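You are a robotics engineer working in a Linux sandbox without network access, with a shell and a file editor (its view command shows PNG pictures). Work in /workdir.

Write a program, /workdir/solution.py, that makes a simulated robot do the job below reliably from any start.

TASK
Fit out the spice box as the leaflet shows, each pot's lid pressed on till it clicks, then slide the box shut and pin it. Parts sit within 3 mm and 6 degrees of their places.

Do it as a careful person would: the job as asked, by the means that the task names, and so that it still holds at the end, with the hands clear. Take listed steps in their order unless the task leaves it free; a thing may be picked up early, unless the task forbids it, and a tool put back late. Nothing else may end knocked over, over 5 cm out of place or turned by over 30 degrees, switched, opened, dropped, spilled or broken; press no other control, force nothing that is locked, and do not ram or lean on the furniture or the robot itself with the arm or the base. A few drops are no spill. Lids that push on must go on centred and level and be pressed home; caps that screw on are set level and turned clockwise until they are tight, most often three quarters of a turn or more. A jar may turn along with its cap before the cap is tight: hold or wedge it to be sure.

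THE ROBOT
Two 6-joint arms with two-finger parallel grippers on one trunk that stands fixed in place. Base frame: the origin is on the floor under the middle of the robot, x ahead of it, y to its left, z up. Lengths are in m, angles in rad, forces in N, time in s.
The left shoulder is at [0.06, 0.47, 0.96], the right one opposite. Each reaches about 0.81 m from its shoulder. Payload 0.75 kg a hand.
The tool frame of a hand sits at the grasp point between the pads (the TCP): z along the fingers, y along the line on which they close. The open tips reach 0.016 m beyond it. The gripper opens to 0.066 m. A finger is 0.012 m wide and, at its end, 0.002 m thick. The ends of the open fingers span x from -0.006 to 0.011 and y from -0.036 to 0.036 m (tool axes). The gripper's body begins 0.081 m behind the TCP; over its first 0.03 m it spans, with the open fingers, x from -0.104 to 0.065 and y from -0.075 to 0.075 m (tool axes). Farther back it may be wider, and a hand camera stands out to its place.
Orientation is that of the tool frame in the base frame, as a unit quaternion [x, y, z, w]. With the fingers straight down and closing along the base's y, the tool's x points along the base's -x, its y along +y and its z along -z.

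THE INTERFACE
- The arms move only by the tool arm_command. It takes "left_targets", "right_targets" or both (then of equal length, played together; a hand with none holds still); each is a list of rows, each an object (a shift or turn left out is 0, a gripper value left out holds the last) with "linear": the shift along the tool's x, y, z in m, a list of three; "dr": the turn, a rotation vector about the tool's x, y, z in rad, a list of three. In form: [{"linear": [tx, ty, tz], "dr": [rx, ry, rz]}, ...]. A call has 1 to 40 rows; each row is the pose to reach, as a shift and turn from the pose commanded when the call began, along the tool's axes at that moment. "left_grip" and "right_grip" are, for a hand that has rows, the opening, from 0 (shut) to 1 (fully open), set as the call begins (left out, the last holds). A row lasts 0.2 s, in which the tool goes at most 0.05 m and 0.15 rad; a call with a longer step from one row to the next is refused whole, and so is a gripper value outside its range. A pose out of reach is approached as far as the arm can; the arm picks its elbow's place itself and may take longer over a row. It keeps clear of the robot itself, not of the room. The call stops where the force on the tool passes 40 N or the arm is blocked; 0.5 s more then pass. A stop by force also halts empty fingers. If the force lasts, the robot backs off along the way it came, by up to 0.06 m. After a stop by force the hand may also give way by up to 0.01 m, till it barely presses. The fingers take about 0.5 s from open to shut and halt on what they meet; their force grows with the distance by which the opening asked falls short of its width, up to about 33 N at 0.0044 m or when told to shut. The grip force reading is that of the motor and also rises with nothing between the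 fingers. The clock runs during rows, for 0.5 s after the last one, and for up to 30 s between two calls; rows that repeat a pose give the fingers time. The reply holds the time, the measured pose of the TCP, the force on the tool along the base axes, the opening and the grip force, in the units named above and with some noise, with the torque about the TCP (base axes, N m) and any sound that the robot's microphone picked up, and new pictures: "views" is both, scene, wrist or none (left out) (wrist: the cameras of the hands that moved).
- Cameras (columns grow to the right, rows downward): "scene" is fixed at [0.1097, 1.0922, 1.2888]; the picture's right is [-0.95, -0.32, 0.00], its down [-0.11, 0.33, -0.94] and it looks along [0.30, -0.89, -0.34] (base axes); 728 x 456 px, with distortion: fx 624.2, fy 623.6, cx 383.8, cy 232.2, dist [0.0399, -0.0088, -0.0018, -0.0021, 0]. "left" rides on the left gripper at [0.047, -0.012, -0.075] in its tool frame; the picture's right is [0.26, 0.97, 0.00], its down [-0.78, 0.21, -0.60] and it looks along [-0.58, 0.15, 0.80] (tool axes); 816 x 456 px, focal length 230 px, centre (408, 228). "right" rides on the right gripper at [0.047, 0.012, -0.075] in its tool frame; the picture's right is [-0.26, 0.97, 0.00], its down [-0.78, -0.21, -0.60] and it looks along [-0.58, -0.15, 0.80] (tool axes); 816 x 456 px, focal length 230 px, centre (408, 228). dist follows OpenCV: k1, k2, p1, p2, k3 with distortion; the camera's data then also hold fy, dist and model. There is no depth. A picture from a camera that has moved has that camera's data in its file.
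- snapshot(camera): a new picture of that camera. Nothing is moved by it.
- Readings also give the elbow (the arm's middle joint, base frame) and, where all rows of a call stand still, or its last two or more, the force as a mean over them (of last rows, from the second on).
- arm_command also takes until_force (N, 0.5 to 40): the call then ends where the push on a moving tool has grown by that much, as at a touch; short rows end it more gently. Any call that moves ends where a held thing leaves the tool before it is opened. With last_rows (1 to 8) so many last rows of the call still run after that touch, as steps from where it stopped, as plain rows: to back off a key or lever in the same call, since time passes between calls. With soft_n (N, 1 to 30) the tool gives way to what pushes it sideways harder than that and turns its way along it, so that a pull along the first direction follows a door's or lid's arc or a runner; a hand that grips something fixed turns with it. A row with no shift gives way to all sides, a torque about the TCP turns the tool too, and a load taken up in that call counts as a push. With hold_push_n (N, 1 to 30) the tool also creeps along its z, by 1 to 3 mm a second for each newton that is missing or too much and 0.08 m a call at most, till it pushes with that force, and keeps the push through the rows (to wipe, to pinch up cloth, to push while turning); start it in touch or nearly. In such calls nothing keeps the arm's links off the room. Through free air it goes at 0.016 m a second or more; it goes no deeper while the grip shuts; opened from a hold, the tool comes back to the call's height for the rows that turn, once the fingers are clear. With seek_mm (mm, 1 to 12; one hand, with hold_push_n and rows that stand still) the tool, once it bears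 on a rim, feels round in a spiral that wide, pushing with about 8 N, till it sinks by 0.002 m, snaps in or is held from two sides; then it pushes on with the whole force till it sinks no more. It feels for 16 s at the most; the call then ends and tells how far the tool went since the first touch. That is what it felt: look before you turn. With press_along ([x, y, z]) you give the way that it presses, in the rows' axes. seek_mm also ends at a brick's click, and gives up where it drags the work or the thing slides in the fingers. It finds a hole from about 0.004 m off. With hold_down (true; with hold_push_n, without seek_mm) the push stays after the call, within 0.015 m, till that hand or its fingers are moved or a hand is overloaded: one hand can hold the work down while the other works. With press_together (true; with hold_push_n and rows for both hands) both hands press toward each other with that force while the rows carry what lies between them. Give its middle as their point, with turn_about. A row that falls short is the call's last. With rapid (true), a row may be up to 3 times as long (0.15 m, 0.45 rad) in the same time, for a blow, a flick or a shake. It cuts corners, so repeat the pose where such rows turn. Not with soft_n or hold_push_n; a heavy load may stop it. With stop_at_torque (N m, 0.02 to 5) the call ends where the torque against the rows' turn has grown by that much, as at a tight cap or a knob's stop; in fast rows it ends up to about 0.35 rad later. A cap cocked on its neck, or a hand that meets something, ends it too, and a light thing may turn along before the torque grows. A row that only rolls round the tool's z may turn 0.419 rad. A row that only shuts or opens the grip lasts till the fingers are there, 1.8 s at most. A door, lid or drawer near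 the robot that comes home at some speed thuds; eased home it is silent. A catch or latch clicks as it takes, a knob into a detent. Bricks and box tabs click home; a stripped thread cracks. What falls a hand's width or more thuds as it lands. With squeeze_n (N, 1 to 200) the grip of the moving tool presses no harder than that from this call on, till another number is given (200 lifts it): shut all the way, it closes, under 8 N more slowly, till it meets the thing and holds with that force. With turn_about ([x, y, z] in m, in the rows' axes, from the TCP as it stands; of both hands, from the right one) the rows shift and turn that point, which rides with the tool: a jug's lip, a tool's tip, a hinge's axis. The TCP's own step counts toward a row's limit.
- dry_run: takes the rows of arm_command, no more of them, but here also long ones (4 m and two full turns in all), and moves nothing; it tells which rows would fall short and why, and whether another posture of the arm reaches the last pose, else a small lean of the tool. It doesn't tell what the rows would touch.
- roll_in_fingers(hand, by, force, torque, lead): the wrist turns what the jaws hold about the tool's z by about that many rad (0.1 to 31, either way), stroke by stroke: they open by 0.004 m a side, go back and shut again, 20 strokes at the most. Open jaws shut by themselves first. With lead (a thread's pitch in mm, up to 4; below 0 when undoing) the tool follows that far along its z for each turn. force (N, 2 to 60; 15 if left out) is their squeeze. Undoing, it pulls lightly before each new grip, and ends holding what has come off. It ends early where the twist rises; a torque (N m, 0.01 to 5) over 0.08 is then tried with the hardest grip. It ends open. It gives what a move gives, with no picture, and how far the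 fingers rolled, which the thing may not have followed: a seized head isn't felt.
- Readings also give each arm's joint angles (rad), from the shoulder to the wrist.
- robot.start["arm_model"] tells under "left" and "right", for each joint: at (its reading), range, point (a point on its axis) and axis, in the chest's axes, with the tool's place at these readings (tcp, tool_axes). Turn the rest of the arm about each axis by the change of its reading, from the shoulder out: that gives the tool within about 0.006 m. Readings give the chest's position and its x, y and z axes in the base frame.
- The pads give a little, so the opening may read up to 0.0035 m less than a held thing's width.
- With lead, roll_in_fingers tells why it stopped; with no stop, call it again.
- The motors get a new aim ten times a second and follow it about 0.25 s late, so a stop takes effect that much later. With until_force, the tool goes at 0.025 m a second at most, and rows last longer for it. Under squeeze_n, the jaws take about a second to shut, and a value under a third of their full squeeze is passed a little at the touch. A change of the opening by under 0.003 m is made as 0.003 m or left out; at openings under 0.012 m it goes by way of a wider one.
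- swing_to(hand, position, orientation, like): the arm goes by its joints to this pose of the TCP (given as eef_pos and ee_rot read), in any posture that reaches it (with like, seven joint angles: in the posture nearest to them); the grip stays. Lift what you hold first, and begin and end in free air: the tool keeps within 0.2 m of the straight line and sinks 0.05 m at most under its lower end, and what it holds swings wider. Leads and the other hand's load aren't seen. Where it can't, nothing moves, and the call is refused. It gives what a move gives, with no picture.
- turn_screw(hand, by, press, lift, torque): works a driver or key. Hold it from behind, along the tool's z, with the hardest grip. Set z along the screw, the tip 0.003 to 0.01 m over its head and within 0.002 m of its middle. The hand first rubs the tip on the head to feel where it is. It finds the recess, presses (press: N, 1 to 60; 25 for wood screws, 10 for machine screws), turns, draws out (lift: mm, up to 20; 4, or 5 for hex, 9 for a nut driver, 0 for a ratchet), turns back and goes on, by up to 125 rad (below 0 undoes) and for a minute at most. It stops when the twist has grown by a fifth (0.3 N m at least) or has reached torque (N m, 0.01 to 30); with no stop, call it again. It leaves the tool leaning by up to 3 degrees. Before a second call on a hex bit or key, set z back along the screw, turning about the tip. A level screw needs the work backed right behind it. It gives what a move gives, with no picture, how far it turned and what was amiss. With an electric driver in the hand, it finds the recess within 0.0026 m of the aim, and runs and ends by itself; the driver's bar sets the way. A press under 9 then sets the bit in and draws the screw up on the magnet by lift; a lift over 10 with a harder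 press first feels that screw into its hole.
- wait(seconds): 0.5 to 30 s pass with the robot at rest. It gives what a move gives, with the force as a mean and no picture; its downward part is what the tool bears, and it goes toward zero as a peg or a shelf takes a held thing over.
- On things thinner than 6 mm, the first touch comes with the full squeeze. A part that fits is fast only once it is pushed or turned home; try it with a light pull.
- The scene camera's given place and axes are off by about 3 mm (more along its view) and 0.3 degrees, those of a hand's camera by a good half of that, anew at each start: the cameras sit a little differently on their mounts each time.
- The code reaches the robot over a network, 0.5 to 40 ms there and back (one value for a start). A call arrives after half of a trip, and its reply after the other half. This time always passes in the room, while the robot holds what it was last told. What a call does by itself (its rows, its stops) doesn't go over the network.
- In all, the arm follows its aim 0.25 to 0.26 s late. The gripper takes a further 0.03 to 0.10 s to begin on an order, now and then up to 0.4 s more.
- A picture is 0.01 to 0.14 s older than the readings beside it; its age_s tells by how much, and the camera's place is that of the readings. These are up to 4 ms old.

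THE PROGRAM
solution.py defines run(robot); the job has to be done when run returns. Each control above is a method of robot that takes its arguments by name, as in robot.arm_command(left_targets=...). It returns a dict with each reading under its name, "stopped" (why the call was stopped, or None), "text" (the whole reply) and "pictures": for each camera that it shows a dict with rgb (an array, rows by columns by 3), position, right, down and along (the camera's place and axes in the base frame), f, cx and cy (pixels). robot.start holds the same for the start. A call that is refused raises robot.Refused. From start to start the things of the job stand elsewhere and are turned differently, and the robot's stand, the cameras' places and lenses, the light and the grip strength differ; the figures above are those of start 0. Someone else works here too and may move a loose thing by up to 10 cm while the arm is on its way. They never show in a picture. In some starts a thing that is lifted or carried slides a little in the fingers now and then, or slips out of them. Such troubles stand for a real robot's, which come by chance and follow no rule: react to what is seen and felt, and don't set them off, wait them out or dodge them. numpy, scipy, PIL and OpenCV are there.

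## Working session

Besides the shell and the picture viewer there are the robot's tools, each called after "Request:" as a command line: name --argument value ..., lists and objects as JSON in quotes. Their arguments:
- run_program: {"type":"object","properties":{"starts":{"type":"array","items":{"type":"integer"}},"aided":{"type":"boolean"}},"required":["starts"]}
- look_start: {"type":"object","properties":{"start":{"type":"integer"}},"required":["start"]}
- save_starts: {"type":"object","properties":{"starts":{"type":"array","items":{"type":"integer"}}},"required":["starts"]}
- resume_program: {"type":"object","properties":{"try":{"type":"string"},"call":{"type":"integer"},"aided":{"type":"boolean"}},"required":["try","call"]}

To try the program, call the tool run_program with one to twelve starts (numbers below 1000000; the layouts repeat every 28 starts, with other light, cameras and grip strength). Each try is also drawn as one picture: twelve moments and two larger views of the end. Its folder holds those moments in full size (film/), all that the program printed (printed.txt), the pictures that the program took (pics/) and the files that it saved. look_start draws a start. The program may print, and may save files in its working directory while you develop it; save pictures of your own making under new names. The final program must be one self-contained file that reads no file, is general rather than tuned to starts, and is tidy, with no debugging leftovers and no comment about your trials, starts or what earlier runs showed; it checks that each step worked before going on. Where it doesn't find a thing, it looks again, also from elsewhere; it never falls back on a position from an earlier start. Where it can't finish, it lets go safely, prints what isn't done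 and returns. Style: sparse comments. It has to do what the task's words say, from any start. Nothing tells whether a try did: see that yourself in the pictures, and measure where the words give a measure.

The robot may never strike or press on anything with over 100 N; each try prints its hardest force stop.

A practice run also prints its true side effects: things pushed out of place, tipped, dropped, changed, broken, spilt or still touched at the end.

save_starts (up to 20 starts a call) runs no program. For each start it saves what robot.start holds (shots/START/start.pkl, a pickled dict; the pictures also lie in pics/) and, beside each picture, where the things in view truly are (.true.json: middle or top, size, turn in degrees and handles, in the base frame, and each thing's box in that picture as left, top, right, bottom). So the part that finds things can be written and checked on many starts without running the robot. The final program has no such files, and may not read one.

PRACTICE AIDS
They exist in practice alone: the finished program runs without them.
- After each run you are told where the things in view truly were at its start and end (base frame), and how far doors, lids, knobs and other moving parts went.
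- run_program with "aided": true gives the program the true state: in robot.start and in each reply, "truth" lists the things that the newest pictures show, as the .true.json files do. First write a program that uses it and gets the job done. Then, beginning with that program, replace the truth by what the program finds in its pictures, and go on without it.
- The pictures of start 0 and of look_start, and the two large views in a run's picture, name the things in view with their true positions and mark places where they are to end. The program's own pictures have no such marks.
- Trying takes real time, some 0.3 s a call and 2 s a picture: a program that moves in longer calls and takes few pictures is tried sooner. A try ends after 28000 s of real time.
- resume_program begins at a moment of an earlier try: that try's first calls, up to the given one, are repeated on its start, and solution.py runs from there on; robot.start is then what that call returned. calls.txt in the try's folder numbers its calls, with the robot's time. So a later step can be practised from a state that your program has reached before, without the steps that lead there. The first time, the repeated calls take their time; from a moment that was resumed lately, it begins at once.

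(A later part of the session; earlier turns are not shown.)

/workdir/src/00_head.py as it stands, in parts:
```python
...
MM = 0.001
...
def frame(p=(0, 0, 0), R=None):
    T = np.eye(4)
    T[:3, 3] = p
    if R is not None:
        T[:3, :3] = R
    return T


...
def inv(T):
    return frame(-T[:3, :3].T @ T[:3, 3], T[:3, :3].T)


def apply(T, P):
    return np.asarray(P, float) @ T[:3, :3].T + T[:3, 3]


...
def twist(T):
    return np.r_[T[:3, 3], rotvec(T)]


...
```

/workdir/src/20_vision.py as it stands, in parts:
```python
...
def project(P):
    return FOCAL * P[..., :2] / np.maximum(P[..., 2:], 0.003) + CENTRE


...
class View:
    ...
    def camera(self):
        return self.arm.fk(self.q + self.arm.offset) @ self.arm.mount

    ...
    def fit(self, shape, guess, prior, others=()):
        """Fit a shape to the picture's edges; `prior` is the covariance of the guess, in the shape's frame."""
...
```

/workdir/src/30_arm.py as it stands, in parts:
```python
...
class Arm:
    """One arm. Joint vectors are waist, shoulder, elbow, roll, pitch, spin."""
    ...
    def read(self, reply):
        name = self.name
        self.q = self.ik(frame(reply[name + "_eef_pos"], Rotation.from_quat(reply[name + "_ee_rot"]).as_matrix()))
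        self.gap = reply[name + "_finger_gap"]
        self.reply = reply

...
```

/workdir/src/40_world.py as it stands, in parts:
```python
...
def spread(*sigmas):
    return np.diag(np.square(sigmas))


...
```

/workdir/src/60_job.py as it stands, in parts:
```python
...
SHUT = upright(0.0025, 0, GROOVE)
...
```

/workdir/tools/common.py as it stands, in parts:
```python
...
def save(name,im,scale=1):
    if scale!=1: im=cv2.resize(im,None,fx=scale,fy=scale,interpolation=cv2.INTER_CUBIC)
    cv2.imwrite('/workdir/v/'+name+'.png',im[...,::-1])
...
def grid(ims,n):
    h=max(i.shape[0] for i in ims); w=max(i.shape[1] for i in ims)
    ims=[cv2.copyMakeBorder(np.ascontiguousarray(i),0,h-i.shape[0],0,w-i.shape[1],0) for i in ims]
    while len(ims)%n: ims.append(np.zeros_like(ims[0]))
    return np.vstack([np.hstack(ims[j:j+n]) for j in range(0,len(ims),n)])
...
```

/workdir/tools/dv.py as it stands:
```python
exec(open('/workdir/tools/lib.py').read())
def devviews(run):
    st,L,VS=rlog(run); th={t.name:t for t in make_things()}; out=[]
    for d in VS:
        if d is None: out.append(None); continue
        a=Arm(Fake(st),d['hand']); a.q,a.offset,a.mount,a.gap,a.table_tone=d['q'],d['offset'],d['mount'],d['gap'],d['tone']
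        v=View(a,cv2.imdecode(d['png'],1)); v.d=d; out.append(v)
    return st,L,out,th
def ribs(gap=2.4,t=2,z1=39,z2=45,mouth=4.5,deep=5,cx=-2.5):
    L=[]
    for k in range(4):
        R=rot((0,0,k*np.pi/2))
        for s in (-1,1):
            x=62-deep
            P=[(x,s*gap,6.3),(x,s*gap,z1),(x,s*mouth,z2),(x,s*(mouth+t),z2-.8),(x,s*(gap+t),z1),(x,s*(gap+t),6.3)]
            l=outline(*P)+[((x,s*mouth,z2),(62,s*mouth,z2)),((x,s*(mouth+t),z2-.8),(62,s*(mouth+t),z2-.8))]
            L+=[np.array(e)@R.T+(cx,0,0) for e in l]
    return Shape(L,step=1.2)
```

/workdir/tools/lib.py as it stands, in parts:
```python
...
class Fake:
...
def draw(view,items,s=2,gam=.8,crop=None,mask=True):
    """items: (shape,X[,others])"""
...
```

View /workdir/v/a.png

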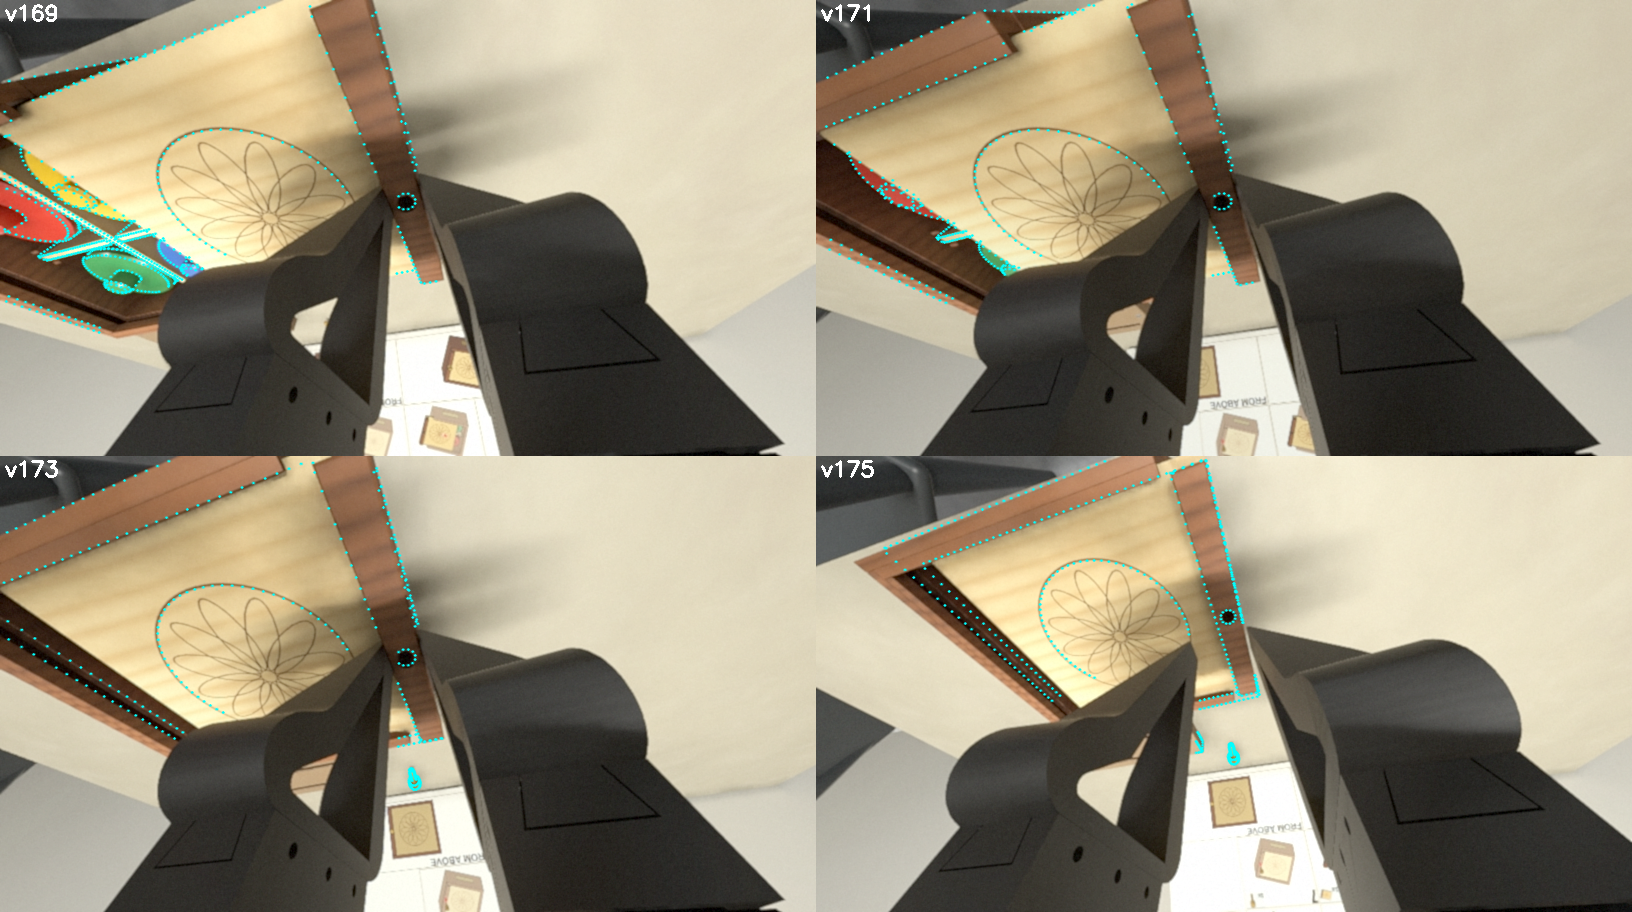

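```bash
cd /workdir && export OMP_NUM_THREADS=1 && cat > t2.py <<'EOF'
exec(open('/workdir/tools/dv.py').read())
np.set_printoptions(precision=1)
for run in ('019_start115','019_start117','019_start116','019_start112','019_start114','019_start120','019_start122','019_start123'):
    st,L,V,th=devviews(run); print(run); a=Arm(Fake(st),'right'); B0=None
    for k,v in enumerate(V):
        if v is None or v.d['held']!='sliding lid' or 'box' not in v.d['X']: continue
        X=v.d['X']; rel=twist(inv(X['box']@SHUT)@X['sliding lid'])
        if abs(rel[1])>.01 or abs(rel[2])>.01 or rel[0]>.137: continue
        oth=[(th[n].shape,Y) for n,Y in X.items() if n!='box']
        ms=[v.fit(th['box'].shape,X['box']@frame((dx*MM,0,0)),spread(.002,.001,.0007,.004,.004,.008),oth) for dx in range(-28,6,4)]
        m=max(ms,key=lambda m:m.quality); B=v.camera@m.X
        if B0 is None: B0=B
        rel=twist(inv(m.X@SHUT)@X['sliding lid'])*1000
        F=[B[:3,:3].T@L[n][1]['right_force'] for n in range(v.d['n']-4,v.d['n'])]
        print(' v%d q%.2f seen %.2f'%(k,m.quality,m.seen),'rel',' '.join('%6.1f'%x for x in rel),'| box moved %5.1f'%(twist(inv(B0)@B)[0]*1000),'| F',F[-1])
EOF
python3 t2.py
```

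```text
019_start115
 v168 q0.92 seen 0.15 rel  137.7    0.6    1.9   -3.0    0.1    3.6 | box moved   0.0 | F [ 16.  -10.4  -4.2]
 v169 q0.93 seen 0.10 rel  124.3   -0.9    2.1    0.1    2.1   -1.8 | box moved  -2.3 | F [ 6.1 -3.  -3.2]
 v170 q0.78 seen 0.13 rel   93.4   -0.5    2.6   -3.8   -3.3   -5.4 | box moved  -1.4 | F [ 1.1 -0.4 -3.5]
 v171 q0.80 seen 0.18 rel   51.6    0.3    1.0   -4.6    4.1   -2.3 | box moved   1.6 | F [ 7.4 -4.4 -4.1]
 v172 q0.90 seen 0.19 rel   28.6   -0.1    0.8  -10.2    4.3   -8.2 | box moved -13.2 | F [ 6.8 -7.8 -3.6]
 v173 q0.90 seen 0.19 rel   23.0    0.0    0.4   -4.4   -5.0   -9.1 | box moved -23.8 | F [ 4.9 -5.8 -1.8]
 v174 q0.89 seen 0.20 rel   19.2    0.7   -0.3   -2.0    2.6    5.3 | box moved -23.9 | F [ 8.3 -7.9 -1.7]
019_start117
 v158 q0.93 seen 0.16 rel  135.7    0.1    1.5   -3.8   -6.0   -2.1 | box moved   0.0 | F [ 6.4 -0.2  0.7]
 v159 q0.90 seen 0.11 rel  123.7   -1.6    1.7   -1.4   -0.2  -18.6 | box moved  -2.9 | F [ 7.5 -0.6  0.8]
 v160 q0.86 seen 0.14 rel   91.9   -0.8    0.5    8.8   16.9  -12.5 | box moved  -2.4 | F [ 7.4 -0.4  1.3]
 v161 q0.90 seen 0.18 rel   51.7   -0.3    1.3   -9.4   -2.6   -9.0 | box moved  -1.3 | F [ 6.5 -2.1  0.2]
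 v162 q0.95 seen 0.20 rel   22.6    0.0    1.0   -7.9   -0.5   -8.3 | box moved  -9.2 | F [ 9.  -1.2  0.2]
 v163 q0.96 seen 0.21 rel   19.0   -0.4    0.4   -2.8   -5.7    0.8 | box moved -20.7 | F [0.1 0.6 1.9]
 v164 q0.95 seen 0.21 rel   14.7    0.3    0.0    0.9  -10.3   -3.1 | box moved -15.6 | F [ 7.1 -0.4  1.2]
019_start116
 v161 q0.91 seen 0.15 rel  136.5   -1.5    2.7    2.8  -11.5  -11.7 | box moved   0.0 | F [ 0.5  1.  -4.5]
 v162 q0.94 seen 0.11 rel  122.0    0.5    1.4   -3.5    9.3    2.1 | box moved  -1.5 | F [ 1.9 -2.7  1. ]
 v163 q0.93 seen 0.14 rel   91.9   -0.1    0.7   -7.3   25.7   10.0 | box moved  -0.7 | F [ 4.6 -5.8  5. ]
 v164 q0.97 seen 0.16 rel   63.0   -0.8    1.1   -9.2   12.1    2.4 | box moved -12.2 | F [ 1.8 -0.2  0.9]
 v165 q0.97 seen 0.20 rel   27.0    0.4    0.7   -4.0    0.2    4.0 | box moved -10.6 | F [ 5.2 -4.5  3. ]
 v166 q0.97 seen 0.22 rel   11.2   -0.5    0.1   -3.3   -0.1    2.6 | box moved -10.6 | F [ 4.8 -4.3  3.6]
 v167 q0.97 seen 0.23 rel    8.1   -0.3    0.1   -3.7   -0.1   -0.3 | box moved -11.1 | F [ 2.5 -3.3  2.1]
 v174 q0.97 seen 0.21 rel    7.4    0.8    0.1   -2.7    2.8    1.8 | box moved -18.1 | F [ 5.6 -4.5  2.7]
 v175 q0.96 seen 0.20 rel    6.6   -0.5    0.4   -5.3    3.3    2.3 | box moved -18.5 | F [ 3.8 -5.1  2.3]
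 v182 q0.97 seen 0.21 rel    6.7    0.5    0.2   -3.2    9.1    6.8 | box moved -17.5 | F [ 4.8 -7.4  3. ]
 v183 q0.97 seen 0.20 rel    4.6    0.0    0.3   -1.9    6.4   -3.4 | box moved -18.7 | F [ 3.7 -4.5  2.6]
019_start112
 v160 q0.94 seen 0.13 rel  138.6    0.2    1.8  -11.9    9.0    4.9 | box moved   0.0 | F [ 5.8 -9.6 -4.3]
 v161 q0.96 seen 0.08 rel  123.9   -0.4    1.0   -8.9    1.5    5.6 | box moved   1.5 | F [ 6.8 -9.4 -2.4]
 v162 q0.94 seen 0.11 rel   91.4    0.7    0.8   -4.4   13.9    1.8 | box moved   2.0 | F [ 4.1 -5.5 -3.9]
 v163 q0.95 seen 0.12 rel   51.8    0.4    1.0  -10.5    4.8    5.3 | box moved   2.6 | F [ 1.3 -4.3 -3. ]
 v164 q0.98 seen 0.16 rel   14.3    0.8    0.9   -4.8   -0.3   -6.5 | box moved   2.7 | F [ 2.4 -3.2 -1.3]
 v165 q0.89 seen 0.25 rel    0.2   -0.2    0.2   -2.5   -0.4    1.2 | box moved   2.5 | F [ 2.2 -1.2 -3.9]
 v166 q0.88 seen 0.25 rel   -0.3   -0.1    0.2    0.1   -4.5    0.1 | box moved   2.1 | F [ 1.1 -0.4 -2.3]
019_start114
 v161 q0.87 seen 0.16 rel  133.5    1.5   -0.6  -14.7    5.7    5.7 | box moved   0.0 | F [ 5.1 -5.9 -3.7]
 v162 q0.88 seen 0.12 rel  123.0   -1.6    0.7  -11.6    4.1  -16.8 | box moved  -4.0 | F [ 7.6 -8.6 -2.8]
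 v163 q0.91 seen 0.15 rel   91.7   -0.9    1.1  -17.4    9.6   -8.4 | box moved  -3.5 | F [ 4.5 -6.6 -4.1]
 v164 q0.96 seen 0.18 rel   51.9    0.7    1.4   -3.1   -0.3    4.8 | box moved  -3.4 | F [ 6.  -7.8 -4.1]
 v165 q0.97 seen 0.21 rel   16.0    0.8    1.2   -3.0    4.7   -5.2 | box moved  -3.8 | F [ 5.6 -6.4 -2.1]
 v166 q0.95 seen 0.27 rel    0.6   -0.3    1.0    3.2  -18.1   -0.8 | box moved  -3.1 | F [ 4.8 -4.3 -2. ]
 v167 q0.95 seen 0.27 rel    0.9    0.2    0.9   -4.4   -8.5   -6.2 | box moved  -4.6 | F [0.8 4.  6.1]
019_start120
 v167 q0.91 seen 0.19 rel  135.8    0.3    0.7  -14.9    8.5   10.0 | box moved   0.0 | F [ 4.2 -5.   1.5]
 v168 q0.95 seen 0.15 rel  121.1   -0.7    2.0    4.7    4.0   -6.3 | box moved  -2.2 | F [ 5.7 -5.4  1.3]
 v169 q0.93 seen 0.17 rel   90.6   -0.1    1.2   -3.6    9.2    5.7 | box moved  -0.7 | F [ 5.6 -4.7  1.2]
 v170 q0.94 seen 0.19 rel   49.8    0.7    1.3   -4.4    0.3    0.8 | box moved  -0.7 | F [ 6.7 -3.6  2.4]
 v171 q0.97 seen 0.22 rel   14.7    1.3    0.6   -7.4    5.2   -2.4 | box moved  -0.0 | F [ 7.6 -4.2  2.3]
 v172 q0.93 seen 0.33 rel    0.2    0.8    0.2    4.4   -7.1   -0.8 | box moved  -0.3 | F [ 3.7 -0.4  2. ]
 v173 q0.94 seen 0.33 rel    0.1    0.8    0.1    8.0   -5.4   -2.9 | box moved  -1.2 | F [ 7.5 -3.5  3.1]
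019_start122
 v165 q0.86 seen 0.16 rel  135.3    0.9   -0.1   -9.5   12.4    2.2 | box moved   0.0 | F [ 3.6 -4.2  0.7]
 v166 q0.94 seen 0.11 rel  122.2   -0.1    1.2   -4.7    8.6    4.1 | box moved  -2.5 | F [ 1.3 -4.3  0.6]
 v167 q0.92 seen 0.15 rel   89.8    0.7    1.0   -3.4   15.4    1.6 | box moved  -1.5 | F [ 3.4 -4.1  2.5]
 v168 q0.94 seen 0.19 rel   50.1    0.8    0.6   -8.2    7.4    3.2 | box moved  -1.1 | F [ 5.1 -4.   4.8]
 v169 q0.97 seen 0.24 rel   15.2    1.5    0.6   -5.8    2.6    1.7 | box moved  -0.6 | F [ 7.1 -5.9  3.5]
 v170 q0.93 seen 0.29 rel    1.2    0.7    1.2   -7.7  -12.0    0.1 | box moved  -1.3 | F [0.6 2.2 2.4]
 v171 q0.93 seen 0.30 rel    1.1    0.9    1.3   -7.6  -15.4    1.2 | box moved  -1.8 | F [4.5 1.7 5.1]
019_start123
 v172 q0.92 seen 0.16 rel  135.3   -0.1   -0.9   -2.4   19.3    4.1 | box moved   0.0 | F [ 2.6 -5.   0.5]
 v173 q0.97 seen 0.11 rel  121.5    0.0    1.0    3.5    1.8   -1.7 | box moved  -2.0 | F [ 5.1 -5.1  1.8]
 v174 q0.95 seen 0.14 rel   91.0   -0.4    0.7    2.5   13.4    3.1 | box moved  -1.1 | F [ 5.  -5.   1.2]
 v175 q0.97 seen 0.17 rel   50.1   -0.5    1.6   -9.0   -8.1    2.4 | box moved  -0.8 | F [ 2.3 -2.8  0.9]
 v176 q0.98 seen 0.21 rel   15.9    1.2    1.3   -1.7    4.7   -0.6 | box moved  -1.3 | F [ 8.2 -4.   2.6]
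 v177 q0.95 seen 0.26 rel    0.8   -0.2    0.8   -2.5  -11.9   -3.6 | box moved  -0.6 | F [ 4.2 -1.5  2.3]
 v178 q0.94 seen 0.27 rel    1.0    0.1    0.9   -3.5   -7.4   -6.4 | box moved  -2.4 | F [-3.   2.3  8.9]
```

```bash
cd /workdir && export OMP_NUM_THREADS=1 && cat > t2.py <<'EOF'
exec(open('/workdir/tools/dv.py').read())
ims=[]
for run,ks in (('019_start115',(183,184,185,187)),('019_start112',None),('019_start122',None)):
    st,L,V,th=devviews(run); name='pin'
    if ks is None:
        ks=[k for k,v in enumerate(V) if v and v.d['held']=='pin' and k>150]; ks=ks[-8:-4]
    u=project(apply(V[ks[0]].d['X'][name],np.array([0,0,22])*MM))
    for k in ks:
        v=V[k]; im=draw(v,[(th['pin'].shape,v.d['X']['pin'])],4,.6,crop=(u,400,440),mask=False).copy(); cv2.putText(im,'%s v%d'%(run[-3:],k),(3,430),0,.6,(0,0,255),2); ims.append(im)
save('a',grid(ims,4))
EOF
python3 t2.py; for s in 112 114 117 120 122 123; do echo "#### $s"; sed -n '/===== pin it/,$p' runs/019_start$s/notes.txt | grep "feel\|rel \|stuck\|TROUBLE\|locate" | grep -v reloc| cut -c1-110 | tail -n +3 | head -20 | awk '{$1="";print}' | paste -sd' ' | sed 's/feel pin/\n/g; s/seen [0-9.]* gap [0-9.]*//g; s/True \[[^]]*\]/T/g; s/False \[[^]]*\]/F/g'; done
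```

```text
#### 112
 v174] 
 q 0.81 0.84  [ 1.4 -0.3 2.5 -10.4 -67.1 15.6]  v175] 
 q 0.78 0.78  [ 1.7 -0.3 1. -8. -80.8 11.1]  v176] 
 q 0.71 0.71  [ 1.7 -0.3 1. -5.4 -91.7 7.3]  v176] rel [ 0.6 0.6 35. -7.8 -17.3 1.1] T  v177] 
 q 0.77 0.78  [ 1.9 -0.2 0.6 -5.9 -76.4 7.8]  v177] rel [-1.5 -0.1 33.3 2.2 23.6 -4.6] T  v178] 
 q 0.77 0.69  [ 1.9 -0.2 0.5 -6.6 -76.7 9. ]  v178] rel [-0. 0.4 31. 6.6 -8. 2.8] T  v179] 
 q 0.68 0.73  [ 2.6 -0.2 0.1 -3.7 -127. 4.9]  v179] rel [ 0.6 -0.4 22.9 -7.9 -53.1 -3.2] T  v180] 
 q 0.74 0.77  [ 1.6 -0.4 1.4 3.3 -184.6 -4.3]  v180] rel [-0.2 0.1 12.8 -1.4 4.1 1.2] T  v181] 
 q 0.66 0.69  [ 1.8 -0.2 1. 1.7 -180.7 -2.2]  v181] rel [ 0.6 -0.2 1.3 6.3 -1.5 -4.7] T  v182] 
 q 0.75 0.57  [ 2.7 -0. -0. -1.6 -102.7 2.1]  v182] rel [ 0.5 0.8 -0.6 6.7 5.4 -10.6] T  v183] locate pin q 0.77 seen 0.44 like 0.49 [ 0.7 0.3 -0.3 -0.9 0.3 0. ]
#### 114
 v175] 
 q 0.78 0.82  [ 0.1 -0.3 3.1 -8.6 -65.2 13.1]  v176] 
 q 0.69 0.73  [ 1.2 -0.1 2. -4.8 -116.4 6.7]  v177] 
 q 0.65 0.74  [ -0.2 -0.3 4.3 -6.9 -57.7 9.1]  v177] rel [ 1.1 0.3 35.7 4.7 49.7 -2.3] T  v178] 
 q 0.74 0.71  [ -0.2 -0.4 4.3 -6.8 -62.3 11.4]  v178] rel [-0.6 0.1 34.5 7.8 -9. -6.2] T  v179] 
 q 0.76 0.74  [ -0.2 -0.3 4.2 -5.7 -58.8 9.4]  v179] rel [-0.7 -0.6 32.7 -0.6 8.5 -2.1] T  v180] 
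 q 0.76 0.79  [ -0.5 -0.4 4.9 -2.1 -94. 4.6]  v180] rel [ 1.9 -0.5 24.2 -2.9 -40.3 -1. ] T  v181] 
 q 0.72 0.76  [ -0.6 -0.3 5.3 1.2 -152.2 0.1]  v181] rel [ 2.9 0. 25.4 1.9 -54.2 -5.7] T  v182] 
 q 0.77 0.79  [ -0.7 -0.3 5.2 5.5 -211.6 -5.4]  v182] rel [ 3.2 -0.3 26.5 -6.6 -65.1 -8.4] T  v183] 
 q 0.63 0.74  [ -0.5 -0.5 4.7 3.4 -324.3 -3. ]  v183] rel [ 0.8 1.2 13.5 -7.6 4. -1.1] T  v184] 
 q 0.64 0.71  [ -0.5 -0.5 4.9 1.7 -308.6 -1.3]  v184] rel [ 1.4 -0.1 3.2 -1.8 0.8 -13.6] T  v185] 
 q 0.44 0.86  [ 0.5 0. 2. 1.3 -366.9 -1.4]  v185] rel [ 1.3 0.1 -0.9 1.9 5.9 -18.9] T
#### 117
 v172] 
 q 0.74 0.79  [ -0.6 -0.6 3.1 -10.9 50.2 17.3]  v173] 
 q 0.57 0.67  [ -1.9 -0.6 6.7 1.4 105. -1.7]  v174] 
 q 0.60 0.60  [ -1.8 -0.4 6.7 2.5 104.6 -0.4]  v174] rel [-0.6 11.9 36.1 5.6 2.5 -4.6] T  v175] 
 q 0.65 0.67  [ -2. -0.6 6.9 -1.3 102.2 7.6]  v175] rel [ 0.5 -0.2 36.2 4.9 -1.4 -0.1] T  v176] 
 q 0.67 0.69  [ -2. -0.7 7. -0.9 101.7 7.3]  v176] rel [ 0.5 -0.1 33.4 -4.4 2.5 0.6] T  v177] 
 q 0.68 0.73  [ -2.2 -0.7 7.3 1. 100. 4.4]  v177] rel [ 0.1 -0.2 24.1 -4.4 1.9 -1.6] T  v178] 
 q 0.68 0.75  [-2.7 -1.1 8.3 2. 97.6 0.5]  v178] rel [-0.5 -0.8 15.6 -5.9 1.6 -1.4] T  v179] 
 q 0.68 0.71  [ -2.1 -0.6 7.2 2.8 100.8 0.9]  v179] rel [ -0.8 -2.9 15.3 -15. -11. -1.9] T  v180] 
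 q 0.49 0.51  [-2.9 -0.6 6.2 5.3 90.7 -3.1]  v180] rel [ -8. -3.1 11.1 -21.2 13.3 -11. ] T  v181] 
 q 0.56 0.56  [ -0.5 -0.1 6.9 0.5 105.3 0.1]  v181] rel [-4.9 -0. 0.9 -3. 12.9 -3.9] T  v182] locate pin q 0.21 seen 0.56 like 0.29 [-3.3 3.4 -0.2 -1. -0.8 -0. ]  v183] locate pin q 0.40 seen 0.61 like 0.64 [ 3.6 -1.6 -0.1 0.3 0.8 0. ]
#### 120
 v181] 
 q 0.82 0.83  [ 0.2 -0.6 3.1 4.4 -76. -5.6]  v182] 
 q 0.70 0.73  [ 0.3 -0.5 1.8 0.9 -74.9 -0.7]  v183] 
 q 0.63 0.68  [ 1.3 -0.6 1.1 2.5 -114.3 -2.8]  v184] 
 q 0.66 0.73  [ 0.2 -0.7 2.7 -3.7 -68.5 4.9]  v185] 
 q 0.68 0.67  [ 0.7 -0.7 3.1 0.9 -85.2 1. ]  v186] 
 q 0.66 0.72  [ 0.3 -0.6 3.4 3.6 -85.5 -3.1]  v187] 
 q 0.74 0.76  [ 0.6 -0.6 3.5 0.7 -73.6 1. ]  v188] 
 q 0.68 0.70  [ 0.3 -0.6 3.7 5.2 -88.1 -5.5]  v189] 
 q 0.60 0.63  [ 0.4 -0.6 3.3 0.1 -99.3 1.7]  v189] rel [ 0.1 0.3 34.8 13.8 -9.4 -2. ] T  v190] 
 q 0.63 0.63  [ 0.6 -0.4 3. 12. -67.7 -14.8]  v190] rel [ -2.3 -0.6 31.7 -16.4 23.7 0. ] T  v191] 
 q 0.64 0.64  [ 0.9 -0.5 2. -5.6 -46.7 9. ]  v191] rel [-2.2 0.8 33.4 31.9 13.6 3.1] T  v192] 
 q 0.59 0.62  [ 0.2 -0.6 3.8 8.7 -82.2 -10.6]  v192] rel [ 3.1 0.8 32.8 -15.7 -45.6 2.5] T  v193] 
 q 0.56 0.57  [ 0.8 -0.5 2.4 -4.9 -63.2 8.2]  v193] rel [-1.3 2.5 30.9 30.7 12.3 4. ] T  v193] stuck  v194] 
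 q 0.67 0.71  [ 0.4 -0.6 3.3 1.4 -72.9 -0.3]
#### 122
 v177] 
 q 0.65 0.65  [-1.9 -0.5 4.2 -4.3 83. 10.6]  v178] 
 q 0.67 0.79  [ -3.4 -1. 10.2 -3.3 116.6 7.9]  v179] 
 q 0.69 0.64  [ -2.7 -0.9 8.6 1.2 111.1 9.1]  v180] 
 q 0.76 0.77  [ -2.4 -1. 9.7 0.6 119.4 11.1]  v181] 
 q 0.70 0.69  [ -1.7 -0.8 7.9 2.1 107.9 6.7]  v182] 
 q 0.74 0.65  [ -2. -1.1 10. 2.8 120.5 7.9]  v183] 
 q 0.58 0.62  [ -1.3 -0.3 8.4 3.6 108. -3. ]  v183] TROUBLE the pin could not be brought over the box  v184] 
 q 0.62 0.63  [ -1. -0.9 7.4 2.1 101.3 6.8]  v185] 
 q 0.53 0.87  [ -1.5 -0.9 9. -2.4 -88.6 8.2]  v188] 
 q 0.79 0.80  [ -0.5 -0.4 2.1 -4.2 -55.5 7. ]  v189] 
 q 0.69 0.69  [ -0.3 -0.4 0.7 -4.4 -55.1 6.9]  v190] 
 q 0.69 0.69  [ -0.3 -0.3 0.8 -2. -56. 3.5]  v190] rel [ -0. -1.6 35.5 -11.3 -2.7 -3.9] T  v191] 
 q 0.70 0.67  [ -0.9 -0.5 2.3 7. -100.3 -8.6]  v191] rel [ 2.5 0.7 35.6 0.3 -45.6 5.8] T  v192] 
 q 0.67 0.67  [ -0.7 -0.5 2. 6.4 -108.2 -7. ]  v192] rel [ 0.3 -0.7 36.6 9. -7.1 -3.8] T  v193] 
 q 0.65 0.64  [ -0.9 -0.5 2.3 9.7 -112.7 -11.5]  v193] rel [ 0.7 0.3 32.4 -1. -8.5 -0.6] T
#### 123
 v184] 
 q 0.69 0.71  [ -1.5 -0.4 4.2 -0.7 125.6 3.3]  v184] rel [ 0.2 -0.2 34.6 7.1 -6.8 0.8] T  v185] 
 q 0.67 0.70  [ -1.4 -0.3 3.9 0.6 128.3 0.6]  v185] rel [-1.4 -0.1 31.3 -4.4 3.6 -1.6] T  v186] 
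 q 0.67 0.76  [ -2.6 -0.7 6.9 0.9 122.1 0.1]  v186] rel [ 2.9 -0.3 32.6 2.6 -3.2 -0.7] T  v187] 
 q 0.75 0.78  [ -2.7 -0.7 7. 3.9 114.2 -0.1]  v187] rel [-0.3 -0.8 31.7 2. -6.3 -6.8] T  v188] 
 q 0.77 0.75  [ -2.6 -0.8 6. 9.3 131.3 -8.3]  v188] rel [-0. 1.5 30.2 -6.3 24. 1.1] T  v189] 
 q 0.74 0.78  [ -2.7 -0.8 6.2 9.3 130. -8.1]  v189] rel [ 1. 1.8 30.8 2.8 -10.3 3. ] T  v189] stuck  v190] 
 q 0.78 0.78  [ -2.1 -0.6 4.6 4.3 133.9 -1.2]  v191] 
 q 0.78 0.76  [ -2.4 -0.7 5.5 5.1 140.9 -1.8]  v191] rel [ 0. -0.6 34.7 -4.4 8. -5. ] T  v192] 
 q 0.77 0.79  [ -2.6 -0.8 5.9 7. 137. -4.9]  v192] rel [ -0.1 -0.5 31. 2.7 -13.5 3.8] T  v193] 
 q 0.80 0.77  [ -2.8 -0.8 6.4 9.8 128.3 -8.9]  v193] rel [ 1.5 -2. 23.8 -7.4 -13.7 -7.4] T
```

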